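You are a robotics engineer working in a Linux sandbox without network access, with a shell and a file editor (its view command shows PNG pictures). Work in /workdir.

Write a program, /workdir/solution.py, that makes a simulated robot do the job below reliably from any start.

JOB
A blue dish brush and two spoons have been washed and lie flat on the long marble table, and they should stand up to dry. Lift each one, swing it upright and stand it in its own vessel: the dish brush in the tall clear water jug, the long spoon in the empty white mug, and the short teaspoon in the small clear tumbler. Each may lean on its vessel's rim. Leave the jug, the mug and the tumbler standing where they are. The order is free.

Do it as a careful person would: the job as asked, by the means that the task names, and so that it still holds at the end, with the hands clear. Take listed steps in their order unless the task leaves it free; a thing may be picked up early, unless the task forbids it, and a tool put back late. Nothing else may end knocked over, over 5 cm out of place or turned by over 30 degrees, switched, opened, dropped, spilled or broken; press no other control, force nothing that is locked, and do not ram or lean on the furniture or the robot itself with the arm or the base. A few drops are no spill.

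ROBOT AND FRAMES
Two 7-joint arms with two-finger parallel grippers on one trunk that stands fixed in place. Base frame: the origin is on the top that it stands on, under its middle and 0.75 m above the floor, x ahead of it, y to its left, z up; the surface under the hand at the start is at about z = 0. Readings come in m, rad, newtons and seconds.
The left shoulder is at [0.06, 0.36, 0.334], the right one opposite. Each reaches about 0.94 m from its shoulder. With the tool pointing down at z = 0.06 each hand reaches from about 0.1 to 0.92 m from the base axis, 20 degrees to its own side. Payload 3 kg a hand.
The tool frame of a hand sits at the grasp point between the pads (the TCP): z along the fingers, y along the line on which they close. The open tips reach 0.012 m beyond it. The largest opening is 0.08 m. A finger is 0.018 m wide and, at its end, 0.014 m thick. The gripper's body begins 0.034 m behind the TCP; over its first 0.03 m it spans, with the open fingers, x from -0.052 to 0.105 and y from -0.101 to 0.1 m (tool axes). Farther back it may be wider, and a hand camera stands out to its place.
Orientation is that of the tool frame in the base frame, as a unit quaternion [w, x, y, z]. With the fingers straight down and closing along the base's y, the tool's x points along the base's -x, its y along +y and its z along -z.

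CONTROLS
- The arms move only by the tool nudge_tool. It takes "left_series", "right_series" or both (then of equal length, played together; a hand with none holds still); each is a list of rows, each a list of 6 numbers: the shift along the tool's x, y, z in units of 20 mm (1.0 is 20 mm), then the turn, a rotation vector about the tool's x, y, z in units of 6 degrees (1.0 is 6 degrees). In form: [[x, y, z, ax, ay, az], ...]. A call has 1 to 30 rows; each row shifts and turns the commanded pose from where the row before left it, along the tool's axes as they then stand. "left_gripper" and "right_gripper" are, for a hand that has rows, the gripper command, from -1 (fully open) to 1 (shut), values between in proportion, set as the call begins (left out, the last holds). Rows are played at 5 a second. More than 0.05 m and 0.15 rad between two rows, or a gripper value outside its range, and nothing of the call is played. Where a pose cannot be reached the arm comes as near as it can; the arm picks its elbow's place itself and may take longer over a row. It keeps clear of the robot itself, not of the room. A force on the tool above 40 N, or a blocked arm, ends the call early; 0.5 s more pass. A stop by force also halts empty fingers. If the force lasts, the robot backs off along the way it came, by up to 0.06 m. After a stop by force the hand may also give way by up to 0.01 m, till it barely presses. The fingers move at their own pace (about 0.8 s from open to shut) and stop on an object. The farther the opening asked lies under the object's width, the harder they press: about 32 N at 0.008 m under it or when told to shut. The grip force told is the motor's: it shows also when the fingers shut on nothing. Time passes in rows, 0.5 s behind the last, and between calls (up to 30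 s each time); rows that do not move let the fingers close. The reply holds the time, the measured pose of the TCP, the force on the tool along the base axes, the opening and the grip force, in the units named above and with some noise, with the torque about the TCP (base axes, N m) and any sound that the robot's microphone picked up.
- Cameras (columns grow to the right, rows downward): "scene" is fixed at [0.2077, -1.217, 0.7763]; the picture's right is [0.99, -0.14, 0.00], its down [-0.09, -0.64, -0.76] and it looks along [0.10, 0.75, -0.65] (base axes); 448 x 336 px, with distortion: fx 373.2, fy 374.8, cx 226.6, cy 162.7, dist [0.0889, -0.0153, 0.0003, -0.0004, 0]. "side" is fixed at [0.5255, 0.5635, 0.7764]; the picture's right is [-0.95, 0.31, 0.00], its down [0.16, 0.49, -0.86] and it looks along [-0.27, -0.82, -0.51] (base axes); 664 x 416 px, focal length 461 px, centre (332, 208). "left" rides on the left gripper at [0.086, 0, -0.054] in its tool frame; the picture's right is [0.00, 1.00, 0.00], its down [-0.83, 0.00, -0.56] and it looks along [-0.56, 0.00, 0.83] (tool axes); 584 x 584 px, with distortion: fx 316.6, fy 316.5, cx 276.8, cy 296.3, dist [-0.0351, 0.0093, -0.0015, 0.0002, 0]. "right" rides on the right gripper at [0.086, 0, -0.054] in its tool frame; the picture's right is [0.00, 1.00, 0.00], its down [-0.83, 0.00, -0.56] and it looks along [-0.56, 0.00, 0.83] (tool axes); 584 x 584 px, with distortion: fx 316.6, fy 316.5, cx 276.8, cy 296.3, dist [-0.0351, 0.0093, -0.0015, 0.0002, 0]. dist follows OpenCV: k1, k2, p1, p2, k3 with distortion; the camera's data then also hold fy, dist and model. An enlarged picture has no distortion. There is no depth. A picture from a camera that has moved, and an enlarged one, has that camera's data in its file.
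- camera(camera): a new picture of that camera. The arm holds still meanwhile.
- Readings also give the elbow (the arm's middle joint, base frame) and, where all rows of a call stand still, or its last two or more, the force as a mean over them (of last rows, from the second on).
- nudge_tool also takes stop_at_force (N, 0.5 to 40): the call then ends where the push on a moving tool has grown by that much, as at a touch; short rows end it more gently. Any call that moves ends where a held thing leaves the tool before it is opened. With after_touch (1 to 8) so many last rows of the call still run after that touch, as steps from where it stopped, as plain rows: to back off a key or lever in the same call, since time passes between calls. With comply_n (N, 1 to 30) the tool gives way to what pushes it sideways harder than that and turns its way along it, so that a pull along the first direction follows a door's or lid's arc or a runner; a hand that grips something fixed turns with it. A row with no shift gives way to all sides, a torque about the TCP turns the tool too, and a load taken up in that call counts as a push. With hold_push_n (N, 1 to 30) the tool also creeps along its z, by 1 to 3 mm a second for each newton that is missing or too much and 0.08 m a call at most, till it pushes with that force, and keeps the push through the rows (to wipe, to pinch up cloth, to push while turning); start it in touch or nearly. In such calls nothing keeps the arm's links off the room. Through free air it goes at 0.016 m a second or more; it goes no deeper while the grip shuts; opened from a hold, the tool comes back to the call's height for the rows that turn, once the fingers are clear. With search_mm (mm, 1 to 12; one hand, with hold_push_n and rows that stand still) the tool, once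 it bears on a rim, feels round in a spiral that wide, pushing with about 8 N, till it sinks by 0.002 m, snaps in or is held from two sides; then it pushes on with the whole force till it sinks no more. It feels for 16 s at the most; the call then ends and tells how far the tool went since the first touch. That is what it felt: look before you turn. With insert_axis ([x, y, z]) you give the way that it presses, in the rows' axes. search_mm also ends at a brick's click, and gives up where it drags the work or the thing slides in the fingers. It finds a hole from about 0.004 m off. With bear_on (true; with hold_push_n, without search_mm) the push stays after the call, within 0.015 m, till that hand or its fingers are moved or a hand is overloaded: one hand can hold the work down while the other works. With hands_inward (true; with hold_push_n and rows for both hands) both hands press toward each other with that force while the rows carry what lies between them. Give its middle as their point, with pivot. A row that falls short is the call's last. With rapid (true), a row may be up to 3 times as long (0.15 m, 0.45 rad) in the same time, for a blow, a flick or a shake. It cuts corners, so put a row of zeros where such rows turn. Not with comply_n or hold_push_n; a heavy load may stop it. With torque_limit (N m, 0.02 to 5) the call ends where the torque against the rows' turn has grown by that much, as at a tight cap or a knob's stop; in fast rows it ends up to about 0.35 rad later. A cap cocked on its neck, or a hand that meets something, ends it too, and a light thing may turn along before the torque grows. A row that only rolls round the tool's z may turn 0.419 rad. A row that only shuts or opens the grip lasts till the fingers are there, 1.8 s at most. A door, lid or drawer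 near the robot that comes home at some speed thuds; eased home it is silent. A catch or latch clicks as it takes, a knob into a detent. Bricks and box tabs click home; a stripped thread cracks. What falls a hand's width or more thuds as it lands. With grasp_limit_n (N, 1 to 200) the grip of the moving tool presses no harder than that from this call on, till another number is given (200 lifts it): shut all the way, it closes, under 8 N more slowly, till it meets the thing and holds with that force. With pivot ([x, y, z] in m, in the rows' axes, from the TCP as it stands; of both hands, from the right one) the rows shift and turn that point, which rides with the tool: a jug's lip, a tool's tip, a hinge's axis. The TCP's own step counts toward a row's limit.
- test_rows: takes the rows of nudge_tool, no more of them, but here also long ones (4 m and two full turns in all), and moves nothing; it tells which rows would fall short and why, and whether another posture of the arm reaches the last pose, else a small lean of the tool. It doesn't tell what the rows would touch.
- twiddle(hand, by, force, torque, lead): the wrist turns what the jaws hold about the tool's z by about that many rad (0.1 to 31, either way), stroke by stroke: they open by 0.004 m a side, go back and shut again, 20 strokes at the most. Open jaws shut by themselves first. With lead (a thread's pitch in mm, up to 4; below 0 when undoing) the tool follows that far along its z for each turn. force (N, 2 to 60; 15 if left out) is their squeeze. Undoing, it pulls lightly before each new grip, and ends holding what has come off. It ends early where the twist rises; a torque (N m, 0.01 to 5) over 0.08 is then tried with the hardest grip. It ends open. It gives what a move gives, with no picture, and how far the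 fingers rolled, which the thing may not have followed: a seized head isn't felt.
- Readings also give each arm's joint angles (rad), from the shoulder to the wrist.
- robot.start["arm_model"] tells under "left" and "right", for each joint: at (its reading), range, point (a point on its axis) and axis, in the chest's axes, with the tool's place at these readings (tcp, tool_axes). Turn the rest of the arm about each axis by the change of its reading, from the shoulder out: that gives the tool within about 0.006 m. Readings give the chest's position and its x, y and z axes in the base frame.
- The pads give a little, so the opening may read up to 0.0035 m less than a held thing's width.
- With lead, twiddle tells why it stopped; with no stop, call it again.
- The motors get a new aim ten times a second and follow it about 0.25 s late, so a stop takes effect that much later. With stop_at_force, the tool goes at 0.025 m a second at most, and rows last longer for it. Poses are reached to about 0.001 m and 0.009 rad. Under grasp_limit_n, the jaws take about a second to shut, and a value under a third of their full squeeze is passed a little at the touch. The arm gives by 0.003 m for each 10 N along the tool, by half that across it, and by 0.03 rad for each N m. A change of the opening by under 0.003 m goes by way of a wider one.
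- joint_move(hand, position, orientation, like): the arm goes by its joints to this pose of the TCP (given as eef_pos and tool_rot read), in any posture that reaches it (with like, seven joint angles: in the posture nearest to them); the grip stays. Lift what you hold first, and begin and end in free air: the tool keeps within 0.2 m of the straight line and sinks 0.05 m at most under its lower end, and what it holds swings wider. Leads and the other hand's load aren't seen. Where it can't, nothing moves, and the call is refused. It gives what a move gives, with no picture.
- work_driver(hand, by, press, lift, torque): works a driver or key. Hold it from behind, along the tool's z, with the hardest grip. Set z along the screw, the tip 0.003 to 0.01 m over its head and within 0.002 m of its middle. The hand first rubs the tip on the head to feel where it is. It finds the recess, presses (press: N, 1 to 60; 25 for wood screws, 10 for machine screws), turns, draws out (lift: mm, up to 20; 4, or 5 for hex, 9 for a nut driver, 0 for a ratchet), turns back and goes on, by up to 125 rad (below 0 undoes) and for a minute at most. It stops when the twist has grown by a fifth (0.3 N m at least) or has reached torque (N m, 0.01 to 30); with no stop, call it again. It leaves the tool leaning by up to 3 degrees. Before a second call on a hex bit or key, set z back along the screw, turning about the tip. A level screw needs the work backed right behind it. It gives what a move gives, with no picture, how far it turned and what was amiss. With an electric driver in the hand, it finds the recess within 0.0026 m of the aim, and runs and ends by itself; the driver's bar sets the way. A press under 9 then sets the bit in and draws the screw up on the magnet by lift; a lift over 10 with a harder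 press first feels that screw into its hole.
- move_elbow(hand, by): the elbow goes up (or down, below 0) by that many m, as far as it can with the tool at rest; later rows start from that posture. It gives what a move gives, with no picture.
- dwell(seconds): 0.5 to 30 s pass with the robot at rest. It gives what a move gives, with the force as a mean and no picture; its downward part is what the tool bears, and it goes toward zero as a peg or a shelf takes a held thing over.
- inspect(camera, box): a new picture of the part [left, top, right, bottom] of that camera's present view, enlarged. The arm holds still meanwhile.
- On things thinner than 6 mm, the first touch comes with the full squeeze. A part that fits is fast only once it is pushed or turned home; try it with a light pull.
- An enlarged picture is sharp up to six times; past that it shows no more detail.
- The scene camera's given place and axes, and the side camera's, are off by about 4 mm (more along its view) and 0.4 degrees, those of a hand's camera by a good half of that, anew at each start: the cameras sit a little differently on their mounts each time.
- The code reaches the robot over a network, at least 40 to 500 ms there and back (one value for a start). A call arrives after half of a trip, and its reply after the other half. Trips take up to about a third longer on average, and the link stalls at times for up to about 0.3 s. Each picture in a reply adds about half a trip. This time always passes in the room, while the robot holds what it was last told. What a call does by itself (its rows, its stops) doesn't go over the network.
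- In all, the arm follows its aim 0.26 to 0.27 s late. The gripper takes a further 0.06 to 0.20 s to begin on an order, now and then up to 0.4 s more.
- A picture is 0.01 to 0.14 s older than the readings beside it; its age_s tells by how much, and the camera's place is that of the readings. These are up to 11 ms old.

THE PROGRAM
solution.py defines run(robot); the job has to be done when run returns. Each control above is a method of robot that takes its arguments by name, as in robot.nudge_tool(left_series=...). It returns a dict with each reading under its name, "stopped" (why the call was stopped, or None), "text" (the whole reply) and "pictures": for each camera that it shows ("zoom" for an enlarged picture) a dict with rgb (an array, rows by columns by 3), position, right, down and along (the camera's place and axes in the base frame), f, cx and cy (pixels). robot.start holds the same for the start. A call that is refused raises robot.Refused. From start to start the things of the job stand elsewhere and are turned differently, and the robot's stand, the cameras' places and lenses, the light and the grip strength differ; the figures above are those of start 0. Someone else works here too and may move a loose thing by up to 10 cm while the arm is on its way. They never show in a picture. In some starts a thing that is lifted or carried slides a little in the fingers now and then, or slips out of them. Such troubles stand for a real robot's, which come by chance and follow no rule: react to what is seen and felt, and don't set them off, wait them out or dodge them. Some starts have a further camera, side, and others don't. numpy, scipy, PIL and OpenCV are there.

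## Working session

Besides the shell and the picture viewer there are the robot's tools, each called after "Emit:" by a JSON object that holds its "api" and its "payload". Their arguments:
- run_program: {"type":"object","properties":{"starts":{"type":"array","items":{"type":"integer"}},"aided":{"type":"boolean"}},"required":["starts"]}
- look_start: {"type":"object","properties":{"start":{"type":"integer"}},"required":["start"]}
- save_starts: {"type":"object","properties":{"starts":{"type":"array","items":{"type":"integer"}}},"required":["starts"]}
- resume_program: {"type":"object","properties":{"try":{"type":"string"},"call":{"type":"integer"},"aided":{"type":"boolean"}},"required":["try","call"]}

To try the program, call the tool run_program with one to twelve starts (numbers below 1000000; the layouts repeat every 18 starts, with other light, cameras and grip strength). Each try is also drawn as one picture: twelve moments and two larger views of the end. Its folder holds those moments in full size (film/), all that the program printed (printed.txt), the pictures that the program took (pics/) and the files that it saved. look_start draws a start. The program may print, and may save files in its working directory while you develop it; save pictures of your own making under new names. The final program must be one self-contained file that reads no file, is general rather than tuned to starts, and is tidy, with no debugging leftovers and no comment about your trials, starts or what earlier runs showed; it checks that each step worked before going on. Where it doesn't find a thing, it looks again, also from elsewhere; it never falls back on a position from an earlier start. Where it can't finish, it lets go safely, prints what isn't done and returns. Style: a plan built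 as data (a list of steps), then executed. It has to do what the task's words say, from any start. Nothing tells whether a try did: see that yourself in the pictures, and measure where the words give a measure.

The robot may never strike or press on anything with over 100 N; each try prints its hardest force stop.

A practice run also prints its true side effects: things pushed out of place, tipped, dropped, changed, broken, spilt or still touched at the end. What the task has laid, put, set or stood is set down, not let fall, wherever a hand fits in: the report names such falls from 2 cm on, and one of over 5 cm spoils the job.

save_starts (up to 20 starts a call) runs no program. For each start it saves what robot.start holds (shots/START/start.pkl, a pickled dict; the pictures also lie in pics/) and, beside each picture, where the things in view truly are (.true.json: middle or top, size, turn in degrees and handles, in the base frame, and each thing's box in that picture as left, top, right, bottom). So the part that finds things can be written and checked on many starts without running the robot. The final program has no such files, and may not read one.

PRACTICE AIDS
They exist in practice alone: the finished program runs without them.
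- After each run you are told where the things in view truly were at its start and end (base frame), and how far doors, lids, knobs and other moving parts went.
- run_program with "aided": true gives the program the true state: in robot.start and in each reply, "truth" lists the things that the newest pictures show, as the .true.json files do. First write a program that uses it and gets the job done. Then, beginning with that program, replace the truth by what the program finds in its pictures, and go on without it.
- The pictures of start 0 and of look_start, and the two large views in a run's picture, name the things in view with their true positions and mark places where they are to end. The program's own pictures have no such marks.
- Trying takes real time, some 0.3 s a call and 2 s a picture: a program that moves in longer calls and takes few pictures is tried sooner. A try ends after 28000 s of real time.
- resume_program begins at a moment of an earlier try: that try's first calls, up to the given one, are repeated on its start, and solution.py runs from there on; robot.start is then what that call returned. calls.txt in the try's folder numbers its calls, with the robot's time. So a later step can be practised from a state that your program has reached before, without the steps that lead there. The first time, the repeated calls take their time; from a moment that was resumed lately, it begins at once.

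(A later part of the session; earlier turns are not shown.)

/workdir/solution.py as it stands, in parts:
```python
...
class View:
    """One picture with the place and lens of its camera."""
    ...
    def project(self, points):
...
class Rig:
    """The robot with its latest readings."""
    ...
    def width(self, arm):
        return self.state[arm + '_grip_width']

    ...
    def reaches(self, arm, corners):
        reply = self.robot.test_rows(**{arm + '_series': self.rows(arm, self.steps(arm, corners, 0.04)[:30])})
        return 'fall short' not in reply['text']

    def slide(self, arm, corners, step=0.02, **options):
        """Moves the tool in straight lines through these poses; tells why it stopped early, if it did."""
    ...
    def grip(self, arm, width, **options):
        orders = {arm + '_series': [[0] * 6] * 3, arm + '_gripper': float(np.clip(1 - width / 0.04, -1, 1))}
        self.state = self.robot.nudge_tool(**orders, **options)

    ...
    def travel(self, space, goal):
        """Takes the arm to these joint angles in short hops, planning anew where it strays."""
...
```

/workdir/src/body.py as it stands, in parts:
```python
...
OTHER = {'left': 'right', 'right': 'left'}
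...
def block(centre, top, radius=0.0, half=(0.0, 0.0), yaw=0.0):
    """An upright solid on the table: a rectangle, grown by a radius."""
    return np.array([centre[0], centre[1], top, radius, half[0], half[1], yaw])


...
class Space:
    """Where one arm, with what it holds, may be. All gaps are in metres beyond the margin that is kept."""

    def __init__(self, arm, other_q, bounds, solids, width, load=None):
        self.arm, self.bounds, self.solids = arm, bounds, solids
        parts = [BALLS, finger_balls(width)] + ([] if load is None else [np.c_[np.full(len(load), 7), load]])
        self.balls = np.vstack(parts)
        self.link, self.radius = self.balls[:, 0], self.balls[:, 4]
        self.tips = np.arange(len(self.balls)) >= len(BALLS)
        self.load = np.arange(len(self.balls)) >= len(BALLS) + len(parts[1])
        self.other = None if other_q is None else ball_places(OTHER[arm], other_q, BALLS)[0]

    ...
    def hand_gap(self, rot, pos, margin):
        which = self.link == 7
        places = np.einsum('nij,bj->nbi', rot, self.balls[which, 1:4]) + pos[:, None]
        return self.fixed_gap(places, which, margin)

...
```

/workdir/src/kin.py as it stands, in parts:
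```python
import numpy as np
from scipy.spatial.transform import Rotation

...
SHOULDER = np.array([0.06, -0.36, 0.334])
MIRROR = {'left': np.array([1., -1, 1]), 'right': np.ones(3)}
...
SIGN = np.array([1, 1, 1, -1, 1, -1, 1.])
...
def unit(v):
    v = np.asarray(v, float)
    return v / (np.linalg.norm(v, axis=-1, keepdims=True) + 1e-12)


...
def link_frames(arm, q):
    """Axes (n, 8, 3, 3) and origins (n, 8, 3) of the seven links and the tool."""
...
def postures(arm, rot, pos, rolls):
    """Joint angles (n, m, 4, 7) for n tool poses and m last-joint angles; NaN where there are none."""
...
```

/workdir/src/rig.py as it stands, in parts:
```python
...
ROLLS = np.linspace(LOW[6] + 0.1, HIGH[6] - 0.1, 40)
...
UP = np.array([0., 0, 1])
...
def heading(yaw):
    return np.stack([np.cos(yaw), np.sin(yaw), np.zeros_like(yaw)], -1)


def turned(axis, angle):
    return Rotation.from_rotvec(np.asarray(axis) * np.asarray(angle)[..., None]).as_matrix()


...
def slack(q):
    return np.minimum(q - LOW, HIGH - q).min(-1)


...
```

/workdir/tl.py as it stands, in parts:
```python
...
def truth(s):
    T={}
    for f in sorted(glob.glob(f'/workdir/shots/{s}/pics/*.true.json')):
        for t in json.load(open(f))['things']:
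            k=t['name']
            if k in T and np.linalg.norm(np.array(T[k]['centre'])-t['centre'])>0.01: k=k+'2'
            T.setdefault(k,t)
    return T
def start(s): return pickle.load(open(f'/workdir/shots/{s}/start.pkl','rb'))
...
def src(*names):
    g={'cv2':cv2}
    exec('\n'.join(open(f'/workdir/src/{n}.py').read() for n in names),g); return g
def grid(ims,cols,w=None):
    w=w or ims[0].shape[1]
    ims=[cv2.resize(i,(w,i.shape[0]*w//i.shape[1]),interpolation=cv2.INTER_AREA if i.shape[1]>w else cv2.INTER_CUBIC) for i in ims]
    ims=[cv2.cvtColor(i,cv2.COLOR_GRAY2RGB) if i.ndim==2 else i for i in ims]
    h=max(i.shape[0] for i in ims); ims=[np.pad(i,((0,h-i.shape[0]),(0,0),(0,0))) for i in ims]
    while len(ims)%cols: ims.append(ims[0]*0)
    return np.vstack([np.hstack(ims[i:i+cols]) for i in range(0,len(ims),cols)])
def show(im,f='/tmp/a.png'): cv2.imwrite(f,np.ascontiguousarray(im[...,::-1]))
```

```bash
cd /workdir; cat src/exp7.py; ls runs; python3 -c "
from tl import *
for s in range(18):
    T=truth(s)
    print(s)
    for k,t in T.items():
        if any(w in k for w in ('spoon','brush','jug','mug','tumbler')): print('   ',k,np.round(t['centre'],3),t['yaw'] if 'yaw' in t else t.keys())
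"; python3 -c "
from tl import *
T=truth(0)
for k,t in T.items(): print(k,t)"
```

```text
np.set_printoptions(precision=3,suppress=True,linewidth=200)
def run(robot):
    rig=Rig(robot); T={t['name']:t for t in robot.start['truth']}
    bounds=(np.array([-0.6,-1.2,0]),np.array([0.67,0.68,0.95]))
    solids=[block(T[n]['centre'],h,r) for n,h,r in (('water jug',0.21,0.13),('mug',0.1,0.08),('tumbler',0.1,0.045),('dish brush',0.04,0.13))]+[block((0.5,0.2),0.1,0,(0.16,0.45)),block((0.5,0.5),0.3,0,(0.2,0.2))]
    def sp(a): return Space(a,rig.q(OTHER[a]),bounds,solids,0.08)
    rig.travel(sp('left'),np.array([0,-0.5,0,2.0,0,1.6,0]))
    def look(target,dirs,dist,half):
        target=np.array(target); E=[];D=[]
        for d in dirs:
            for a in np.radians(np.arange(0,360,30)):
                E.append(target+unit(d)*dist); D.append(heading(a)+[0,0,-0.3])
        R,p=camera_pose(np.array(E),target,np.array(D)); q,i=clear_postures(sp('right'),R,p,0.02)
        if not len(q): print('none',target,dirs); return
        k=np.argmin(np.linalg.norm(q-rig.q('right'),axis=1)); rig.travel(sp('right'),q[k])
        w=half/dist*316; robot.inspect(camera='right',box=[277-w,296-w,277+w,296+w])
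    for n,half in (('spoon',0.11),('teaspoon',0.08),('dish brush',0.14)):
        c=T[n]['centre']; a=np.radians(T[n]['yaw'])
        look(c,[UP+[0.01,0,0]],0.4,half)
        look(c,[heading(a+s*np.pi/2+e)+[0,0,h] for s in(-1,1) for e in (0,-0.15,0.15) for h in (0.5,)],0.33,half)
    for n,half,off in (('water jug',0.13,0.029),('mug',0.09,0.018),('tumbler',0.07,0)):
        a=np.radians(T[n]['yaw']); c=T[n]['centre']-heading(a)*off
        look(c,[UP+[-0.3,0,0],UP+[-0.3,0.1,0]] if n!='tumbler' else [UP+[0.01,0,0]],0.4,half)
        look(c,[heading(a+s*np.pi/2+e)+[0,0,0.35] for s in(-1,1) for e in (0,-0.15,0.15)],0.4,half)
    look((0,0,0.06),[(0.2,-0.4,0.6),(0.3,-0.4,0.6),(0.3,-0.2,0.6)],0.4,0.13)
002_start1
003_start1
004_start1
005_start1
006_start1
007_start1
008_start1
009_start12
010_start0
0
    dish brush [ 0.211 -0.695  0.02 ] -42.0
    water jug [ 0.461 -0.672  0.105] 49.0
    spoon [ 0.222 -0.05   0.009] 9.0
    mug [ 0.61  -0.465  0.048] 72.0
    teaspoon [ 0.167 -0.152  0.007] 26.0
    tumbler [ 0.413 -0.396  0.046] -134.0
1
    dish brush [ 0.141 -0.559  0.02 ] -116.0
    water jug [ 0.588 -0.756  0.105] -164.0
    spoon [ 0.085 -0.131  0.009] 163.0
    mug [ 0.611 -0.503  0.048] -41.0
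    teaspoon [ 0.054 -0.277  0.007] -176.0
    tumbler [ 0.431 -0.384  0.046] 12.0
2
    dish brush [-0.19   0.306  0.02 ] 94.0
    water jug [-0.296  0.542  0.105] 179.0
    spoon [-0.021  0.158  0.009] 48.0
    mug [-0.342  0.391  0.048] 8.0
    teaspoon [-0.066  0.366  0.007] 129.0
    tumbler [-0.467  0.185  0.046] -173.0
3
    dish brush [ 0.243 -0.19   0.02 ] 19.0
    water jug [ 0.383 -0.389  0.105] 1.0
    spoon [0.148 0.179 0.009] 113.0
    mug [ 0.598 -0.259  0.048] 163.0
    teaspoon [ 0.05  -0.136  0.007] 90.0
    tumbler [ 0.268 -0.014  0.046] -67.0
4
    dish brush [ 0.287 -0.19   0.02 ] 81.0
    water jug [ 0.592 -0.351  0.105] 174.0
    spoon [0.042 0.146 0.009] -33.0
    mug [ 0.59  -0.071  0.048] -101.0
    teaspoon [ 0.162 -0.035  0.007] 106.0
    tumbler [0.351 0.031 0.046] -54.0
5
    dish brush [ 0.247 -0.348  0.02 ] -116.0
    water jug [ 0.537 -0.422  0.105] -44.0
    spoon [0.109 0.131 0.009] 74.0
    mug [ 0.426 -0.222  0.048] 174.0
    teaspoon [ 0.242 -0.133  0.007] 113.0
    tumbler [ 0.47  -0.083  0.046] -79.0
6
    dish brush [ 0.227 -0.58   0.02 ] -11.0
    water jug [ 0.55  -0.779  0.105] -155.0
    spoon [ 0.231 -0.183  0.009] 142.0
    mug [ 0.603 -0.595  0.048] 48.0
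    teaspoon [-0.065 -0.462  0.007] 81.0
    tumbler [ 0.413 -0.441  0.046] -122.0
7
    dish brush [ 0.254 -0.601  0.02 ] 39.0
    water jug [ 0.606 -0.579  0.105] 180.0
    spoon [ 0.073 -0.224  0.009] 144.0
    mug [ 0.505 -0.31   0.048] -51.0
    teaspoon [ 0.164 -0.022  0.007] -89.0
    tumbler [ 0.594 -0.144  0.046] 27.0
8
    dish brush [ 0.268 -0.431  0.02 ] -127.0
    water jug [ 0.596 -0.489  0.105] -163.0
    spoon [0.223 0.139 0.009] 38.0
    mug [ 0.623 -0.108  0.048] -178.0
    teaspoon [ 0.083 -0.155  0.007] 178.0
    tumbler [ 0.278 -0.196  0.046] -80.0
9
    dish brush [-0.132  0.705  0.02 ] 21.0
    water jug [-0.535  0.703  0.105] -15.0
    spoon [-0.005  0.185  0.009] 33.0
    mug [-0.586  0.548  0.048] 94.0
    teaspoon [-0.044  0.425  0.007] 77.0
    tumbler [-0.28   0.503  0.046] 178.0
10
    dish brush [-0.019 -0.167  0.02 ] -4.0
    water jug [ 0.325 -0.279  0.105] 178.0
    spoon [0.009 0.201 0.009] 76.0
    mug [ 0.523 -0.223  0.048] 12.0
    teaspoon [-0.112  0.09   0.007] 136.0
    tumbler [ 0.289 -0.103  0.046] -105.0
11
    dish brush [-0.011  0.722  0.02 ] 19.0
    water jug [-0.341  0.799  0.105] -81.0
    spoon [-0.158  0.26   0.009] -163.0
    mug [-0.534  0.381  0.048] -71.0
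    teaspoon [-0.053  0.499  0.007] -132.0
    tumbler [-0.314  0.519  0.046] -6.0
12
    dish brush [ 0.215 -0.64   0.02 ] -62.0
    water jug [ 0.467 -0.603  0.105] 69.0
    spoon [0.147 0.    0.009] -77.0
    mug [ 0.58  -0.242  0.048] -176.0
    teaspoon [-0.036 -0.236  0.007] 165.0
    tumbler [ 0.384 -0.369  0.046] -54.0
13
    dish brush [ 0.163 -0.588  0.02 ] 56.0
    water jug [ 0.404 -0.509  0.105] -134.0
    spoon [ 0.109 -0.198  0.009] 82.0
    mug [ 0.547 -0.203  0.048] 92.0
    teaspoon [-0.014 -0.106  0.007] 21.0
    tumbler [ 0.387 -0.314  0.046] 105.0
14
    dish brush [ 0.33  -0.377  0.02 ] 68.0
    water jug [ 0.563 -0.44   0.105] -140.0
    spoon [ 0.108 -0.139  0.009] -11.0
    mug [ 0.573 -0.225  0.048] 136.0
    teaspoon [0.14  0.058 0.007] -26.0
    tumbler [ 0.365 -0.181  0.046] -52.0
15
    dish brush [ 0.06  -0.546  0.02 ] -157.0
    water jug [ 0.495 -0.691  0.105] 19.0
    spoon [ 0.245 -0.29   0.009] 159.0
    mug [ 0.567 -0.447  0.048] -20.0
    teaspoon [ 0.079 -0.161  0.007] -34.0
    tumbler [ 0.315 -0.439  0.046] -50.0
16
    dish brush [ 0.144 -0.763  0.02 ] -82.0
    water jug [ 0.369 -0.808  0.105] -168.0
    spoon [ 0.079 -0.18   0.009] 178.0
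    mug [ 0.559 -0.716  0.048] -126.0
    teaspoon [ 0.208 -0.373  0.007] 143.0
    tumbler [ 0.301 -0.557  0.046] -145.0
17
    dish brush [ 0.167 -0.639  0.02 ] -114.0
    water jug [ 0.543 -0.706  0.105] 68.0
    spoon [ 0.203 -0.048  0.009] 13.0
    mug [ 0.578 -0.406  0.048] -102.0
    teaspoon [ 0.109 -0.202  0.007] -104.0
    tumbler [ 0.325 -0.498  0.046] -106.0
dish brush {'name': 'dish brush', 'centre': [0.211, -0.695, 0.02], 'size': [0.25, 0.05, 0.039], 'yaw': -42.0, 'tilt': 0, 'foot_top_z': [0.0, 0.039], 'handles': [[0.162, -0.652, 0.013]]}
water jug {'name': 'water jug', 'centre': [0.461, -0.672, 0.105], 'size': [0.175, 0.119, 0.21], 'yaw': 49.0, 'tilt': 0, 'foot_top_z': [0.0, 0.21], 'handles': [[0.514, -0.611, 0.134]]}
spoon {'name': 'spoon', 'centre': [0.222, -0.05, 0.009], 'size': [0.189, 0.039, 0.018], 'yaw': 9.0, 'tilt': 0, 'foot_top_z': [0.0, 0.018], 'handles': [[0.196, -0.054, 0.008]], 'box': [276, -17, 308, 74]}
mug {'name': 'mug', 'centre': [0.61, -0.465, 0.048], 'size': [0.116, 0.078, 0.095], 'yaw': 72.0, 'tilt': 0, 'foot_top_z': [0.0, 0.095], 'handles': [[0.626, -0.414, 0.056]], 'box': [-6, 245, 82, 310]}
teaspoon {'name': 'teaspoon', 'centre': [0.167, -0.152, 0.007], 'size': [0.14, 0.029, 0.014], 'yaw': 26.0, 'tilt': 0, 'foot_top_z': [0.0, 0.014], 'handles': [[0.15, -0.161, 0.007]], 'box': [214, -16, 228, -11]}
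tumbler {'name': 'tumbler', 'centre': [0.413, -0.396, 0.046], 'size': [0.08, 0.078, 0.092], 'yaw': -134.0, 'tilt': 0, 'foot_top_z': [0.0, 0.092], 'box': [-14, 128, 83, 197]}
bamboo lid {'name': 'bamboo lid', 'centre': [0.41, -0.1, 0.085], 'size': [0.226, 0.126, 0.013], 'yaw': -93.0, 'tilt': 0, 'foot_top_z': [0.078, 0.091], 'box': [150, 100, 340, 213]}
tissue {'name': 'tissue', 'centre': [0.407, -0.1, 0.068], 'corners': [[0.46, -0.009, 0.068], [0.37, -0.005, 0.068], [0.36, -0.191, 0.068], [0.45, -0.195, 0.068]], 'top_z': 0.069, 'box': [191, 145, 300, 175]}
bamboo lid2 {'name': 'bamboo lid', 'centre': [0.585, -0.03, 0.085], 'size': [0.226, 0.126, 0.013], 'yaw': -88.0, 'tilt': 0, 'foot_top_z': [0.078, 0.091], 'box': [221, 238, 371, 312]}
tissue box {'name': 'tissue box', 'centre': [0.41, -0.1, 0.041], 'size': [0.222, 0.123, 0.082], 'yaw': -93.0, 'tilt': 0, 'foot_top_z': [0.0, 0.082], 'box': [179, 100, 322, 110]}
```

View /workdir/start0/pics/000_side.png

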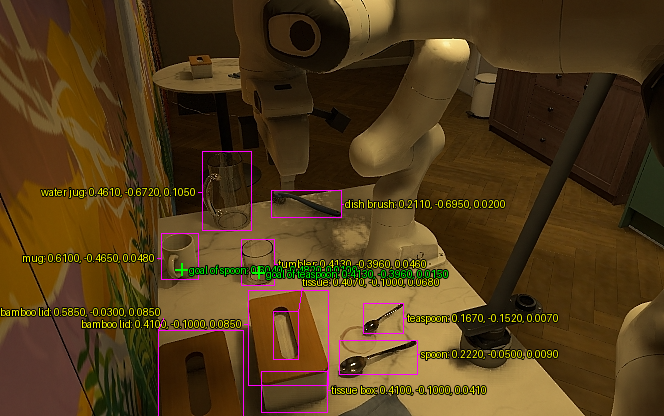

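View /workdir/start0/pics/000_scene.png

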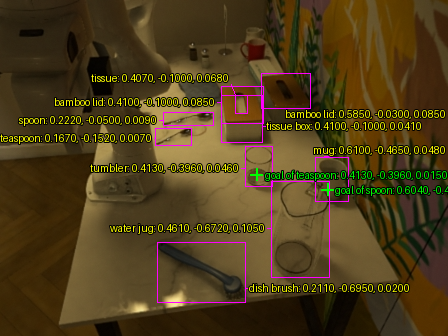

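```bash
cd /workdir; cat >> src/kin.py <<'EOF'
def follow(arm, q, rot, pos):
    """The postures nearest to q (n, 7) that have these n tool poses; NaN where there is none nearby."""
    for _ in range(4):
        axes, origins = link_frames(arm, q)
        spin = axes[:, :7, :, 2] * SIGN[:, None] * MIRROR[arm][1]
        effect = np.concatenate([np.cross(spin, origins[:, 7:] - origins[:, :7]), 0.3 * spin], -1)
        miss = np.c_[pos - origins[:, 7], 0.15 * np.cross(axes[:, 7], rot, axis=1).sum(-1)]
        q = q + (effect @ np.linalg.solve(np.swapaxes(effect, 1, 2) @ effect + 1e-4 * np.eye(6), miss[..., None]))[..., 0]
    return np.where(np.abs(miss).max(-1, keepdims=True) < 0.001, q, np.nan)


EOF
cat > src/things.py <<'EOF'
# ---------------------------------------------------------------- the things of the job
# A utensil's frame: x toward its bowl or head, z up as it lies, the origin on the table under its middle.
# spine: place along x, half width, height of the middle, half thickness. grips: distances from the handle's end, best first.
Utensil = namedtuple('Utensil', 'spine grips opening')
SPOON_SPINE = np.array([
    (-0.0945, 0.003, 0.003, 0.002), (-0.090, 0.0057, 0.003, 0.002), (-0.070, 0.0057, 0.003, 0.002), (-0.050, 0.0052, 0.005, 0.002),
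    (-0.030, 0.0045, 0.009, 0.002), (0.000, 0.0035, 0.015, 0.002), (0.025, 0.0028, 0.017, 0.002), (0.032, 0.004, 0.015, 0.002),
    (0.037, 0.0105, 0.012, 0.004), (0.046, 0.0168, 0.009, 0.006), (0.062, 0.0197, 0.007, 0.007), (0.078, 0.0165, 0.009, 0.006),
    (0.089, 0.0100, 0.012, 0.003), (0.0945, 0.002, 0.014, 0.002)])
BRUSH_SPINE = np.array([
    (-0.124, 0.004, 0.007, 0.004), (-0.115, 0.011, 0.007, 0.007), (-0.080, 0.012, 0.009, 0.008), (-0.045, 0.011, 0.014, 0.008),
    (0.000, 0.009, 0.024, 0.007), (0.025, 0.008, 0.029, 0.006), (0.050, 0.009, 0.033, 0.006), (0.075, 0.011, 0.033, 0.006),
    (0.084, 0.019, 0.020, 0.019), (0.099, 0.025, 0.020, 0.019), (0.114, 0.019, 0.020, 0.019), (0.124, 0.005, 0.015, 0.012)])
UTENSILS = {'dish brush': Utensil(BRUSH_SPINE, (0.024, 0.016), 0.05),
            'spoon': Utensil(SPOON_SPINE, (0.055, 0.04, 0.025), 0.034),
            'teaspoon': Utensil(SPOON_SPINE * 0.74, (0.03, 0.022, 0.012), 0.03)}
# Heights of the rim and the floor, radii of the opening and the body, the handle's reach from the axis.
Vessel = namedtuple('Vessel', 'top floor inner outer handle')
VESSELS = {'water jug': Vessel(0.21, 0.008, 0.047, 0.061, 0.115), 'mug': Vessel(0.095, 0.01, 0.036, 0.04, 0.078),
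           'tumbler': Vessel(0.092, 0.014, 0.036, 0.04, 0.0)}
Spot = namedtuple('Spot', 'centre yaw')


def spine_points(name, count=14):
    """Evenly spread points of a utensil's middle line, with its half width and half thickness there."""
    spine = UTENSILS[name].spine
    along = np.linspace(spine[0, 0], spine[-1, 0], count)
    wide, high, thick = (np.interp(along, spine[:, 0], spine[:, k]) for k in (1, 2, 3))
    return np.c_[along, 0 * along, high], wide, thick


def solids_of(name, spot):
    if name in VESSELS:
        vessel = VESSELS[name]
        if spot.yaw is None or not vessel.handle:
            return [block(spot.centre, vessel.top, vessel.outer), block(spot.centre, 0.9 * vessel.top, vessel.handle)]
        middle = spot.centre + heading(spot.yaw) * (vessel.handle - 0.012) / 2
        return [block(spot.centre, vessel.top, vessel.outer), block(middle, 0.92 * vessel.top, 0.012, ((vessel.handle - 0.012) / 2, 0), spot.yaw)]
    spine = UTENSILS[name].spine
    return [block(spot.centre, (spine[:, 2] + spine[:, 3]).max(), spine[:, 1].max(), (0.8 * spine[-1, 0], 0), spot.yaw)]


EOF
cat > src/plan.py <<'EOF'
# ---------------------------------------------------------------- grasps and placings
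# tilt: of the fingers toward the bowl; side: 1 with the camera over the bowl; skew: the turn that the closing fingers take out.
Grasp = namedtuple('Grasp', 'cost back tilt side skew')
Way = namedtuple('Way', 'cost first last poses')
HOVER, OVER_RIM = 0.06, 0.025


def compose(first, second):
    return first[0] @ second[0], first[1] + (first[0] @ np.asarray(second[1])[..., None])[..., 0]


def inverse(pose):
    return pose[0].T, -pose[0].T @ pose[1]


def lying(spot):
    return turned(UP, spot.yaw), spot.centre


def hold_of(name, grasp, skew=0.0):
    """The tool's pose in the utensil's frame, with the lowest corner of the fingertips on the table."""
    sin, cos = np.sin(grasp.tilt), np.cos(grasp.tilt)
    x, z = grasp.side * np.array([cos, 0, sin]), np.array([sin, 0, -cos])
    corner = 0.012 * z - 0.009 * np.clip(grasp.tilt / 0.3, -1, 1) * np.array([cos, 0, sin])
    corner[2] = -0.012 * cos - 0.009 * abs(sin)
    about = turned(UP, skew), np.array([UTENSILS[name].spine[0, 0] + grasp.back, 0, 0])
    return compose(about, (np.stack([x, np.cross(z, x), z], -1), -corner))


def load_of(name, hold):
    """Balls that fill a held utensil, in the tool's frame."""
    points, wide, thick = spine_points(name, 12)
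    return np.c_[(points - hold[1]) @ hold[0], np.maximum(np.maximum(wide, thick), 0.006)]


def grasps_for(name):
    stances = [(45, 1, 0), (35, 1, 0.5), (22, 1, 1.5), (20, -1, 2), (8, 1, 2.5), (5, -1, 2.5)]
    return sorted(Grasp(cost + 0.4 * rank + abs(skew) / 14, back, np.radians(tilt), side, np.radians(skew))
                  for rank, back in enumerate(UTENSILS[name].grips) for tilt, side, cost in stances for skew in (0, -15, 15, -30, 30))


def clear_ways(space, paths, margin, most=250):
    """Ways for the arm along any of these paths (each a list of tool poses), without a stop."""
    if not paths:
        return []
    rot, pos = (np.array([[pose[k] for pose in path] for path in paths]) for k in (0, 1))
    room = space.hand_gap(rot.reshape(-1, 3, 3), pos.reshape(-1, 3), margin).reshape(len(paths), -1).min(1)
    index = np.flatnonzero(room > 0)
    track = postures(space.arm, rot[index, 0], pos[index, 0], ROLLS).reshape(-1, 1, 7)
    index = np.repeat(index, 4 * len(ROLLS))
    for k in range(1, pos.shape[1] + 1):
        keep = slack(track[:, -1]) > 0.1
        track, index = track[keep], index[keep]
        if k < pos.shape[1]:
            track = np.concatenate([track, follow(space.arm, track[:, -1], rot[index, k], pos[index, k])[:, None]], 1)
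    strides = np.linalg.norm(np.diff(pos, axis=1), axis=-1) + 0.1 * np.linalg.norm(np.diff(rot, axis=1), axis=(-1, -2)) + 0.01
    strain = (np.abs(np.diff(track, axis=1)).max(-1) / strides[index]).max(1, initial=0)
    cost = 0.15 * strain + 2 * np.maximum(0.45 - slack(track).min(1), 0) + 40 * np.maximum(0.02 - room[index], 0)
    order, ways = np.argsort(cost + 0.5 * np.linalg.norm(track[:, 0] - space.q, axis=1) * (space.q is not None))[:8 * most], []
    for part in np.split(order, range(100, len(order), 100)):
        gap = np.full(len(part), np.inf)
        for k in range(pos.shape[1]):
            gap[gap > 0] = np.minimum(gap[gap > 0], space.gap(track[part[gap > 0], k], margin))
        ways += [Way(cost[i] + 20 * max(min(room[index[i]], 0.02) - g, 0), track[i, 0], track[i, -1], paths[index[i]])
                 for i, g in zip(part, gap) if g > 0 and strain[i] < 14]
        if len(ways) >= most:
            break
    return ways


def pick_paths(name, spot, grasp):
    """From above, or from behind the fingers, down to the handle."""
    rot, pos = compose(lying(spot), hold_of(name, grasp, grasp.skew))
    behind = unit(rot[:, 2] * [-1, -1, 0] + 1e-6)
    return [[(rot, pos + share * (HOVER * UP + away)) for share in (1, 0.5, 0)]
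            for away in (0 * UP, 0.05 * behind, 0.05 * unit(behind + rot[:, 1]), 0.05 * unit(behind - rot[:, 1]))]


def standing(name, vessel, tip, yaw, toward=0.0):
    """A utensil's pose upright on its tip, and leaning in that direction till it is close to the rim."""
    points, wide, thick = spine_points(name, 60)
    middle = ((points[:, 2] + thick).max() / 2)
    rot = turned(UP, yaw) @ turned([0, 1, 0], np.pi / 2)
    upright = rot, tip - rot @ [points[-1, 0], 0, middle]
    skin = np.concatenate([points + np.c_[0 * wide, a * wide, b * thick] for a, b in ((1, 0), (-1, 0), (0, 1), (0, -1))])
    leaning = upright
    for angle in np.radians(np.arange(1, 24)):
        swing = turned(heading(yaw + toward + np.pi / 2), angle)
        pose = compose((swing, tip - swing @ tip), upright)
        places = skin @ pose[0].T + pose[1]
        if np.linalg.norm(places[places[:, 2] < vessel.top, :2] - tip[:2], axis=1).max() > vessel.inner - 0.004:
            break
        leaning = pose
    return upright, leaning


def place_paths(name, hold, vessel, spot, bounds):
    """From over the rim down to the floor, over to the rim, and back from the handle."""
    paths, tip = [], spot.centre + vessel.floor * UP
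    rise = vessel.top - vessel.floor + OVER_RIM
    for toward in np.radians([180, 0, 120, -120, 60, -60]):
        poses = standing(name, vessel, vessel.floor * UP, 0.0, toward)
        for yaw in np.radians(np.arange(0, 360, 15)):
            upright, leaning = (compose((turned(UP, yaw), spot.centre), pose) for pose in poses)
            end = compose(leaning, (np.eye(3), [UTENSILS[name].spine[0, 0], 0, 0]))[1]
            if min((end - bounds[0])[:2].min(), (bounds[1] - end)[:2].min()) > 0.03:
                (rot, pos), (lean, rest) = compose(upright, hold), compose(leaning, hold)
                back = 0.05 * -lean[:, 2] + 0.02 * UP
                paths.append([(rot, pos + share * rise * UP) for share in (1, 0.5, 0)] + [(lean, rest + share * back) for share in (0, 0.6, 1.2)])
    return paths


EOF
python3 - <<'EOF'
import re
s=open('/workdir/src/kin.py').read()
s=s.replace("import numpy as np\n","from collections import namedtuple\n\nimport cv2\nimport numpy as np\n",1)
open('/workdir/src/kin.py','w').write(s)
s=open('/workdir/src/body.py').read()
s=s.replace("def __init__(self, arm, other_q, bounds, solids, width, load=None):\n        self.arm, self.bounds, self.solids = arm, bounds, solids","def __init__(self, arm, q, other_q, bounds, solids, width, load=None):\n        self.arm, self.q, self.bounds, self.solids = arm, q, bounds, solids")
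open('/workdir/src/body.py','w').write(s)
s=open('/workdir/src/plan.py').read()
s=s.replace(" * (space.q is not None)","")
open('/workdir/src/plan.py','w').write(s)
EOF
cat > lay.py <<'EOF'
from tl import *
WALL={2:-0.57,10:0.57,9:-0.62,11:-0.62}
def layout(G,s):
    T=truth(s); Spot=G['Spot']; h=G['heading']; W={}
    for n,t in T.items():
        if n in G['UTENSILS'] or n in G['VESSELS']:
            a=np.radians(t['yaw']); c=np.array(t['centre'])*[1,1,0]-h(a)*{'water jug':0.025,'mug':0.017}.get(n,0); W[n]=Spot(c,a)
    w=WALL.get(s,0.67)
    b=(np.array([-0.7,-1.3,0]),np.array([w,0.66,0.95])) if w>0 else (np.array([w,-0.66,0]),np.array([0.7,1.3,0.95]))
    sol=[G['block'](t['centre'],0.095,0,(0.113,0.063),np.radians(t['yaw'])) for n,t in T.items() if n.startswith('bamboo')]
    return W,b,sol
EOF
cat > an8.py <<'EOF'
from lay import *
import time,sys
G=src('kin','cam','body','rig','things','plan'); globals().update(G)
PAIRS={'dish brush':'water jug','spoon':'mug','teaspoon':'tumbler'}
for s in map(int,sys.argv[1:]):
    W,b,sol=layout(G,s); side=1 if b[1][1]<1 else -1
    park={'left':np.array([0 if side>0 else 1.3,-0.5,0,2.0,0,1.6,0]),'right':np.array([-1.3 if side>0 else 0,-0.5,0,2.0,0,1.6,0])}
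    park['left'][0]*=1
    for n,v in PAIRS.items():
        t0=time.time(); res=None; npick=0
        solids=sol+[x for k in W if k!=n for x in solids_of(k,W[k])]
        cache={}
        for g in grasps_for(n):
            for arm in sorted(OTHER,key=lambda a:np.linalg.norm(SHOULDER*MIRROR[a]-W[v].centre)):
                sp=Space(arm,park[arm],park[OTHER[arm]],b,solids,UTENSILS[n].opening)
                P=clear_ways(sp,pick_paths(n,W[n],g),0.006,60)
                if not P: continue
                npick+=1
                key=(arm,g.back,g.tilt,g.side)
                if key not in cache: cache[key]=clear_ways(sp,place_paths(n,hold_of(n,g),VESSELS[v],W[v],b),0.004,150)
                Q=cache[key]
                if Q:
                    c,p,q=min(((p.cost+q.cost+0.5*np.linalg.norm(p.first-q.first),i,j) for i,p in enumerate(P) for j,q in enumerate(Q)))
                    res=(arm,g,c,P[p],Q[q],len(P),len(Q));break
            if res: break
        if res: print(s,n,res[0],'back %.3f tilt %.0f side %d skew %.0f'%(g.back,np.degrees(g.tilt),g.side,np.degrees(g.skew)),'cost %.1f pick %.1f place %.1f dq %.1f'%(res[2],res[3].cost,res[4].cost,np.linalg.norm(res[3].first-res[4].first)),res[5:],'%.1fs'%(time.time()-t0),flush=True)
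        else: print(s,n,'NONE picks',npick,'%.1fs'%(time.time()-t0),flush=True)
EOF
export OMP_NUM_THREADS=1 OPENBLAS_NUM_THREADS=1; (python3 an8.py 0 1 2 3 4 5 6 7 8 > /tmp/o1 2>&1 &  python3 an8.py 9 10 11 12 13 14 15 16 17 > /tmp/o2 2>&1; wait); cat /tmp/o1 /tmp/o2; python3 -c "
from tl import *
G=src('kin')
print(G['tool_pose']('left',np.array([1.3,-0.5,0,2.0,0,1.6,0])), G['tool_pose']('left',np.array([0.806, -0.061, 0.07, 1.785, 0.003, 1.417, 0.876])))"
```

```text
0 dish brush right back 0.024 tilt 45 side 1 skew 0 cost 4.0 pick 1.5 place 1.1 dq 2.7 (6, 198) 0.9s
0 spoon right back 0.055 tilt 22 side 1 skew 0 cost 3.8 pick 1.1 place 1.0 dq 3.5 (52, 52) 0.5s
0 teaspoon left back 0.030 tilt 22 side 1 skew 0 cost 3.2 pick 1.0 place 1.1 dq 2.3 (7, 105) 0.7s
1 dish brush NONE picks 0 1.3s
1 spoon right back 0.055 tilt 45 side 1 skew 0 cost 2.5 pick 1.1 place 0.6 dq 1.6 (19, 200) 0.6s
1 teaspoon NONE picks 0 2.0s
2 dish brush left back 0.024 tilt 45 side 1 skew 0 cost 2.8 pick 0.5 place 1.1 dq 2.2 (30, 218) 0.7s
2 spoon left back 0.055 tilt 5 side -1 skew 0 cost 4.6 pick 1.7 place 0.7 dq 4.4 (1, 97) 1.4s
2 teaspoon NONE picks 0 2.2s
3 dish brush NONE picks 0 1.2s
3 spoon right back 0.055 tilt 35 side 1 skew 0 cost 2.8 pick 0.4 place 0.9 dq 3.0 (62, 58) 0.6s
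3 teaspoon NONE picks 0 2.1s
4 dish brush right back 0.024 tilt 35 side 1 skew 0 cost 4.5 pick 1.7 place 1.5 dq 2.7 (32, 21) 0.2s
4 spoon left back 0.040 tilt 5 side -1 skew -15 cost 5.0 pick 2.2 place 0.5 dq 4.4 (1, 67) 1.8s
4 teaspoon left back 0.030 tilt 22 side 1 skew 0 cost 3.0 pick 0.7 place 1.0 dq 2.7 (48, 178) 0.9s
5 dish brush NONE picks 29 3.5s
5 spoon right back 0.055 tilt 8 side 1 skew 0 cost 3.9 pick 1.1 place 1.6 dq 2.4 (6, 7) 0.7s
5 teaspoon right back 0.030 tilt 22 side 1 skew 0 cost 3.5 pick 1.5 place 1.2 dq 1.7 (45, 35) 0.6s
6 dish brush right back 0.024 tilt 45 side 1 skew 15 cost 4.3 pick 1.8 place 1.1 dq 2.7 (3, 200) 0.6s
6 spoon NONE picks 6 2.6s
6 teaspoon right back 0.030 tilt 45 side 1 skew 0 cost 2.8 pick 0.8 place 0.9 dq 2.3 (88, 204) 1.0s
7 dish brush right back 0.016 tilt 45 side 1 skew 0 cost 2.5 pick 0.5 place 1.2 dq 1.6 (66, 42) 0.4s
7 spoon NONE picks 0 2.1s
7 teaspoon right back 0.030 tilt 45 side 1 skew 0 cost 2.4 pick 0.4 place 0.8 dq 2.4 (19, 165) 0.6s
8 dish brush right back 0.024 tilt 45 side 1 skew -15 cost 3.1 pick 0.9 place 1.4 dq 1.5 (69, 11) 0.2s
8 spoon right back 0.055 tilt 35 side 1 skew 0 cost 3.4 pick 0.5 place 1.4 dq 2.9 (54, 44) 0.5s
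8 teaspoon right back 0.030 tilt 22 side 1 skew 0 cost 4.1 pick 1.3 place 1.1 dq 3.4 (5, 203) 1.2s
9 dish brush left back 0.024 tilt 45 side 1 skew 0 cost 2.7 pick 1.0 place 1.0 dq 1.4 (18, 111) 0.5s
9 spoon left back 0.055 tilt 45 side 1 skew 0 cost 2.9 pick 1.0 place 1.1 dq 1.6 (34, 34) 0.2s
9 teaspoon NONE picks 0 2.2s
10 dish brush right back 0.024 tilt 45 side 1 skew 0 cost 3.1 pick 0.5 place 1.3 dq 2.6 (62, 154) 0.8s
10 spoon NONE picks 28 4.9s
10 teaspoon NONE picks 0 2.0s
11 dish brush left back 0.024 tilt 45 side 1 skew 0 cost 2.2 pick 0.5 place 1.1 dq 1.3 (57, 187) 0.9s
11 spoon NONE picks 0 2.4s
11 teaspoon left back 0.030 tilt 45 side 1 skew 0 cost 3.2 pick 1.0 place 0.8 dq 2.7 (28, 184) 1.1s
12 dish brush NONE picks 17 2.3s
12 spoon right back 0.055 tilt 45 side 1 skew -15 cost 2.3 pick 0.5 place 0.4 dq 2.6 (5, 163) 1.0s
12 teaspoon NONE picks 0 2.2s
13 dish brush right back 0.024 tilt 45 side 1 skew 0 cost 2.5 pick 0.5 place 1.0 dq 2.0 (70, 176) 0.7s
13 spoon NONE picks 0 2.0s
13 teaspoon right back 0.030 tilt 45 side 1 skew 0 cost 3.5 pick 1.0 place 0.8 dq 3.2 (68, 167) 0.8s
14 dish brush right back 0.024 tilt 45 side 1 skew 0 cost 2.9 pick 0.9 place 1.2 dq 1.7 (69, 175) 0.5s
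14 spoon left back 0.055 tilt 45 side 1 skew 30 cost 2.7 pick 0.9 place 0.6 dq 2.2 (3, 133) 1.1s
14 teaspoon right back 0.030 tilt 45 side 1 skew -30 cost 3.5 pick 1.4 place 0.9 dq 2.3 (1, 199) 1.4s
15 dish brush right back 0.016 tilt 35 side 1 skew -15 cost 3.6 pick 1.9 place 0.9 dq 1.6 (4, 198) 0.8s
15 spoon right back 0.055 tilt 5 side -1 skew 0 cost 3.8 pick 1.9 place 0.8 dq 2.0 (9, 173) 1.5s
15 teaspoon right back 0.030 tilt 5 side -1 skew 0 cost 4.7 pick 1.8 place 1.2 dq 3.4 (15, 163) 2.1s
16 dish brush right back 0.024 tilt 45 side 1 skew -30 cost 3.6 pick 1.3 place 1.2 dq 2.3 (24, 192) 1.3s
16 spoon right back 0.055 tilt 45 side 1 skew 0 cost 2.6 pick 1.2 place 0.7 dq 1.5 (31, 95) 0.5s
16 teaspoon right back 0.030 tilt 35 side 1 skew 0 cost 3.6 pick 1.1 place 1.1 dq 2.6 (63, 171) 0.9s
17 dish brush NONE picks 8 1.7s
17 spoon right back 0.055 tilt 5 side -1 skew 0 cost 3.5 pick 1.0 place 1.2 dq 2.7 (48, 155) 1.6s
17 teaspoon right back 0.030 tilt 35 side 1 skew 0 cost 3.9 pick 1.3 place 0.9 dq 3.3 (18, 181) 0.8s
(array([[-0.267,  0.964,  0.011],
       [ 0.963,  0.267, -0.04 ],
       [-0.042, -0.   , -0.999]]), array([ 0.166, -0.02 ,  0.557])) (array([[-1.   , -0.001,  0.001],
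       [-0.001,  1.   ,  0.   ],
       [-0.001,  0.   , -1.   ]]), array([ 0.407, -0.058,  0.47 ]))
```

```bash
cd /workdir; cat > an9.py <<'EOF'
from lay import *
G=src('kin','cam','body','rig','things','plan'); globals().update(G)
ims=[]
for s in range(18):
    W,b,sol=layout(G,s); sg=1 if b[1][1]<1 else -1
    im=np.full((420,270,3),255,np.uint8); k=330
    P=lambda p:(int((sg*p[0]+0.14)*k),int((0.4-sg*p[1])*k))
    for y in(-.36,.36):
        for x in np.linspace(-0.01,0.062,8): cv2.circle(im,P((x,y)),int(0.104*k),(255,220,220),-1)
        cv2.circle(im,P((0.06,y)),int(0.06*k),(200,100,100),1)
    cv2.circle(im,P((0,0)),int(0.045*k),(0,0,0),-1); cv2.rectangle(im,P((-0.125,-.03)),P((0.085,.03)),(90,90,90),1)
    w=b[1][0] if sg>0 else b[0][0]
    cv2.line(im,P((w,-2)),P((w,2)),(0,0,0),2); cv2.line(im,P((w-sg*0.76,-2)),P((w-sg*0.76,2)),(0,150,0),1)
    for q in sol:
        c=np.array([[1,1],[1,-1],[-1,-1],[-1,1]])*q[4:6]@turned(UP,q[6])[:2,:2].T+q[:2]; cv2.fillPoly(im,[np.array([P(x) for x in c])],(230,150,50))
    for n,sp in W.items():
        if n in VESSELS:
            cv2.circle(im,P(sp.centre),int(VESSELS[n].outer*k),(0,120,120),2); cv2.line(im,P(sp.centre),P(sp.centre+heading(sp.yaw)*VESSELS[n].handle),(0,120,120),2)
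        else:
            pts,wd,_=spine_points(n,60)
            for p,r in zip(pts,wd): cv2.circle(im,P(sp.centre+heading(sp.yaw)*p[0]),max(1,int(r*k*0.8)),(0,0,255) if n=='dish brush' else (0,0,0) if n=='spoon' else (200,0,200),-1)
    cv2.putText(im,str(s),(200,20),0,0.7,(0,0,0),2); ims.append(im)
show(grid(ims,6))
EOF
python3 an9.py
```

```text
(no output)
```

View /tmp/a.png

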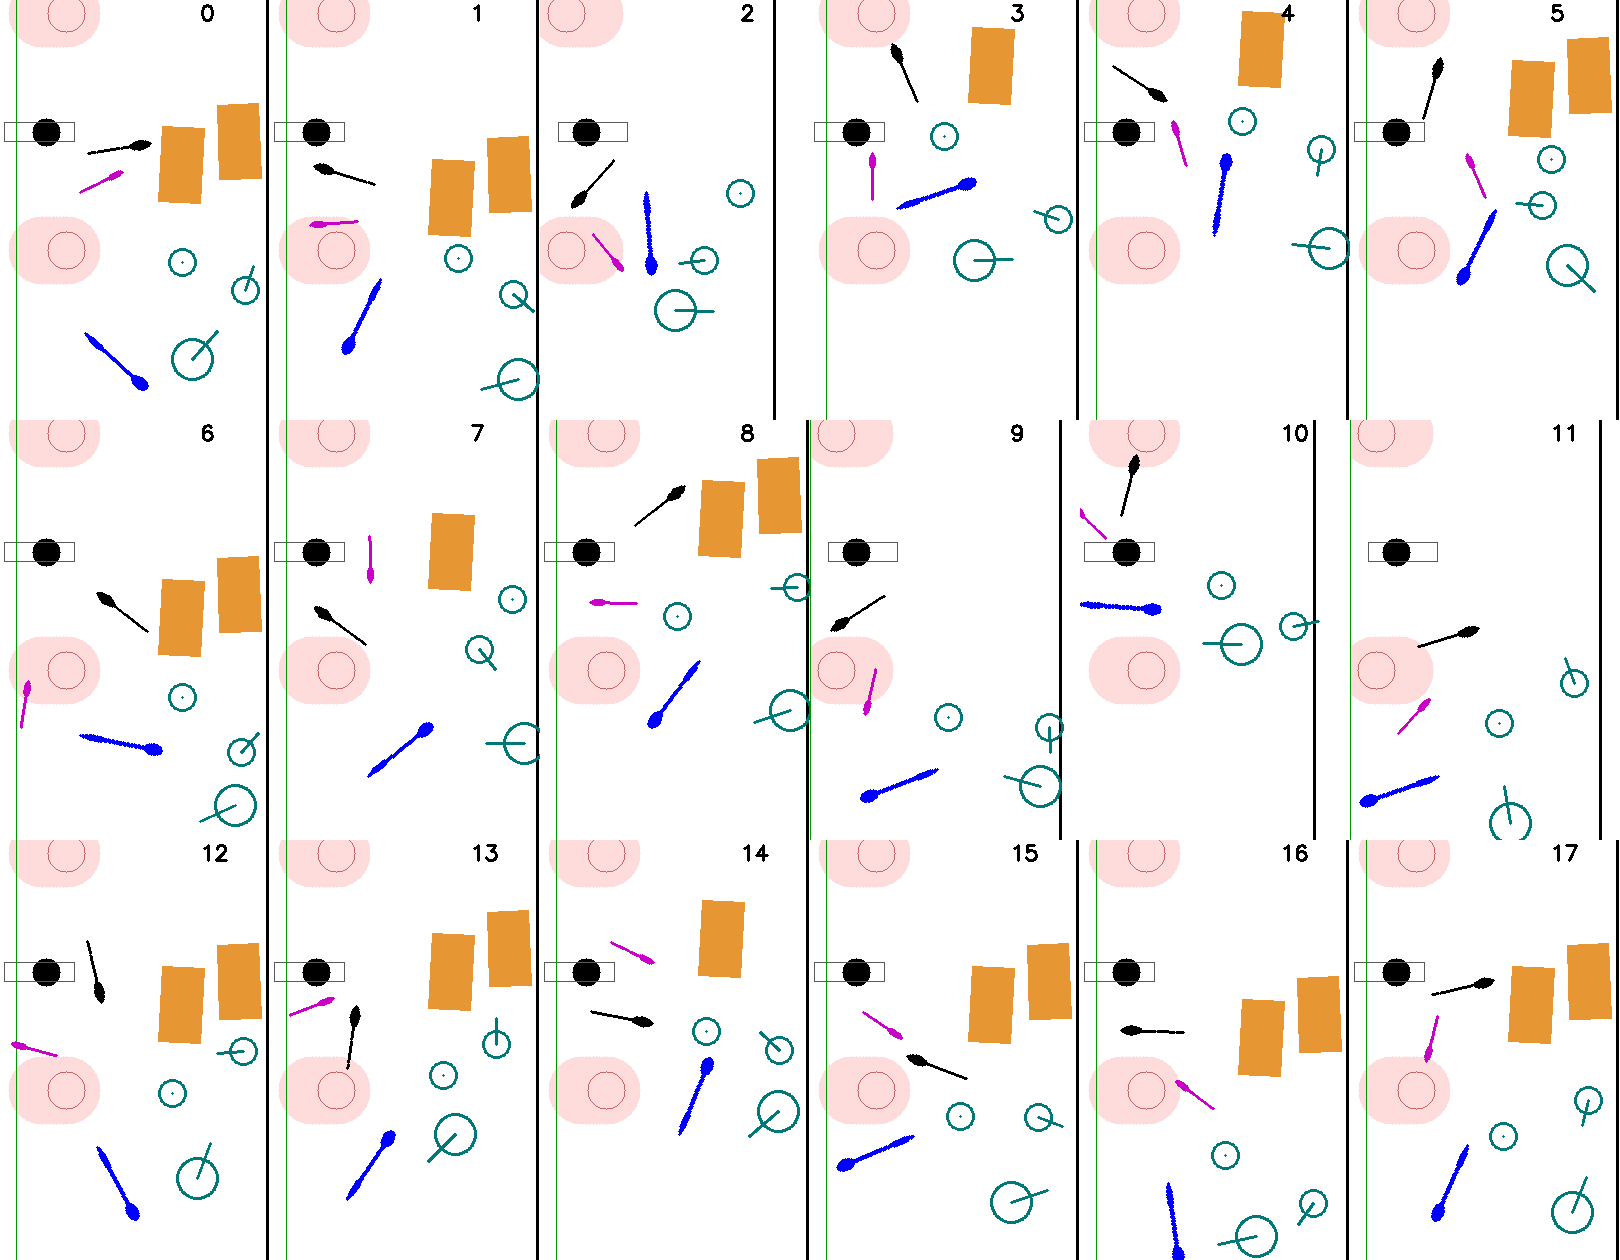

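```bash
cd /workdir; cat > src/exp8.py <<'EOF'
np.set_printoptions(precision=4,suppress=True,linewidth=200)
PAIRS={'dish brush':'water jug','spoon':'mug','teaspoon':'tumbler'}
def run(robot):
    rig=Rig(robot); T={t['name']:t for t in robot.start['truth']}; W={}
    for n,t in T.items():
        if n in UTENSILS or n in VESSELS:
            a=np.radians(t['yaw']); W[n]=Spot(np.array(t['centre'])*[1,1,0]-heading(a)*{'water jug':0.025,'mug':0.017}.get(n,0),a)
    b=(np.array([-0.6,-1.3,0]),np.array([0.67,0.66,0.95]))
    sol=[block(t['centre'],0.095,0,(0.113,0.063),np.radians(t['yaw'])) for t in robot.start['truth'] if t['name'].startswith('bamboo')]
    def sp(a,skip=None,w=0.08,load=None): return Space(a,rig.q(a),rig.q(OTHER[a]),b,sol+[x for k in W if k!=skip for x in solids_of(k,W[k])],w,load)
    rig.travel(sp('left'),np.array([0,-0.5,0,2.0,0,1.6,0])); arm='right'
    def zoom(p,half,n,cam='scene'):
        v=View(robot.start['pictures'][cam]); c=v.project(p); w=half/np.linalg.norm(p-v.eye)*v.focal[0]
        H,Wd=v.rgb.shape[:2]
        try: r=robot.inspect(camera=cam,box=[max(c[0]-w,0),max(c[1]-w*.75,0),min(c[0]+w,Wd),min(c[1]+w*.75,H)])
        except robot.Refused as e: print(e); return
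        r=robot.camera(camera=arm)
        for t in r['truth']:
            if t['name']==n:
                R,p=rig.pose(arm); print('     truth',{k:v for k,v in t.items() if k not in('box','name')},'in hand',R.T@(t['centre']-p), R.T@(t['handles'][0]-p))
    def say(s): print(s,rig.state['time'],rig.pose(arm)[1],'w',rig.width(arm),'F',rig.state[arm+'_force'],rig.state[arm+'_finger_force'],rig.state['stopped'],rig.q(arm))
    for n,v in PAIRS.items():
        S=sp(arm,n,UTENSILS[n].opening); Q=None
        for g in grasps_for(n):
            P=clear_ways(S,pick_paths(n,W[n],g),0.008,60)
            if P:
                Q=clear_ways(S,place_paths(n,hold_of(n,g),VESSELS[v],W[v],b),0.004,150)
                if Q: break
        if not Q: print(n,'none'); continue
        c,i,j=min(((p.cost+q.cost+0.5*np.linalg.norm(p.first-q.first)+0.2*np.linalg.norm(p.first-rig.q(arm)),i,j) for i,p in enumerate(P) for j,q in enumerate(Q)))
        p,q=P[i],Q[j]; print(n,g,c)
        rig.grip(arm,UTENSILS[n].opening); rig.travel(S,p.first); say('hover'); zoom(W[n].centre,0.16,n)
        R,x=p.poses[-1]; print(rig.reaches(arm,p.poses), x, p.last)
        print(rig.slide(arm,[p.poses[1],(R,x+0.012*UP)])); say('above')
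        print(rig.slide(arm,[(R,x-0.006*UP)],0.002,stop_at_force=3)); say('touch')
        rig.slide(arm,[(R,rig.pose(arm)[1]+0.0012*UP)]); say('off')
        rig.grip(arm,0); say('shut'); zoom(x,0.12,n)
        rig.slide(arm,p.poses[1::-1],0.01); say('lifted'); zoom(W[n].centre+0.06*UP,0.16,n)
        rig.travel(sp(arm,n,0.01,load_of(n,hold_of(n,g))),q.first); say('over'); zoom(W[v].centre+(VESSELS[v].top+0.05)*UP,0.2,n)
        R,x=q.poses[2]; print(rig.reaches(arm,q.poses),x)
        print(rig.slide(arm,[(R,x-0.02*UP)],0.005,stop_at_force=3)); say('floor'); zoom(W[v].centre+(VESSELS[v].top)*UP,0.2,n)
        dz=rig.pose(arm)[1]-x+0.002*UP; print('dz',dz)
        rig.slide(arm,[(R,x+dz)]); print(rig.slide(arm,[(q.poses[3][0],q.poses[3][1]+dz)],0.005,stop_at_force=3)); say('lean'); zoom(W[v].centre+(VESSELS[v].top)*UP,0.2,n)
        rig.grip(arm,UTENSILS[n].opening); say('open')
        print(rig.slide(arm,q.poses[4:],0.01)); say('back'); zoom(W[v].centre+(VESSELS[v].top)*UP,0.2,n)
        W.pop(n); sol.append(block(W[v].centre,UTENSILS[n].spine[-1,0]*2+0.015,0.07))
EOF
cat > build.sh <<'EOF'
#!/bin/bash
cd /workdir/src; for f in "$@"; do cat $f.py; done > ../solution.py
EOF
chmod +x build.sh; ./build.sh kin cam body rig things plan exp8
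```

```text
(no output)
```

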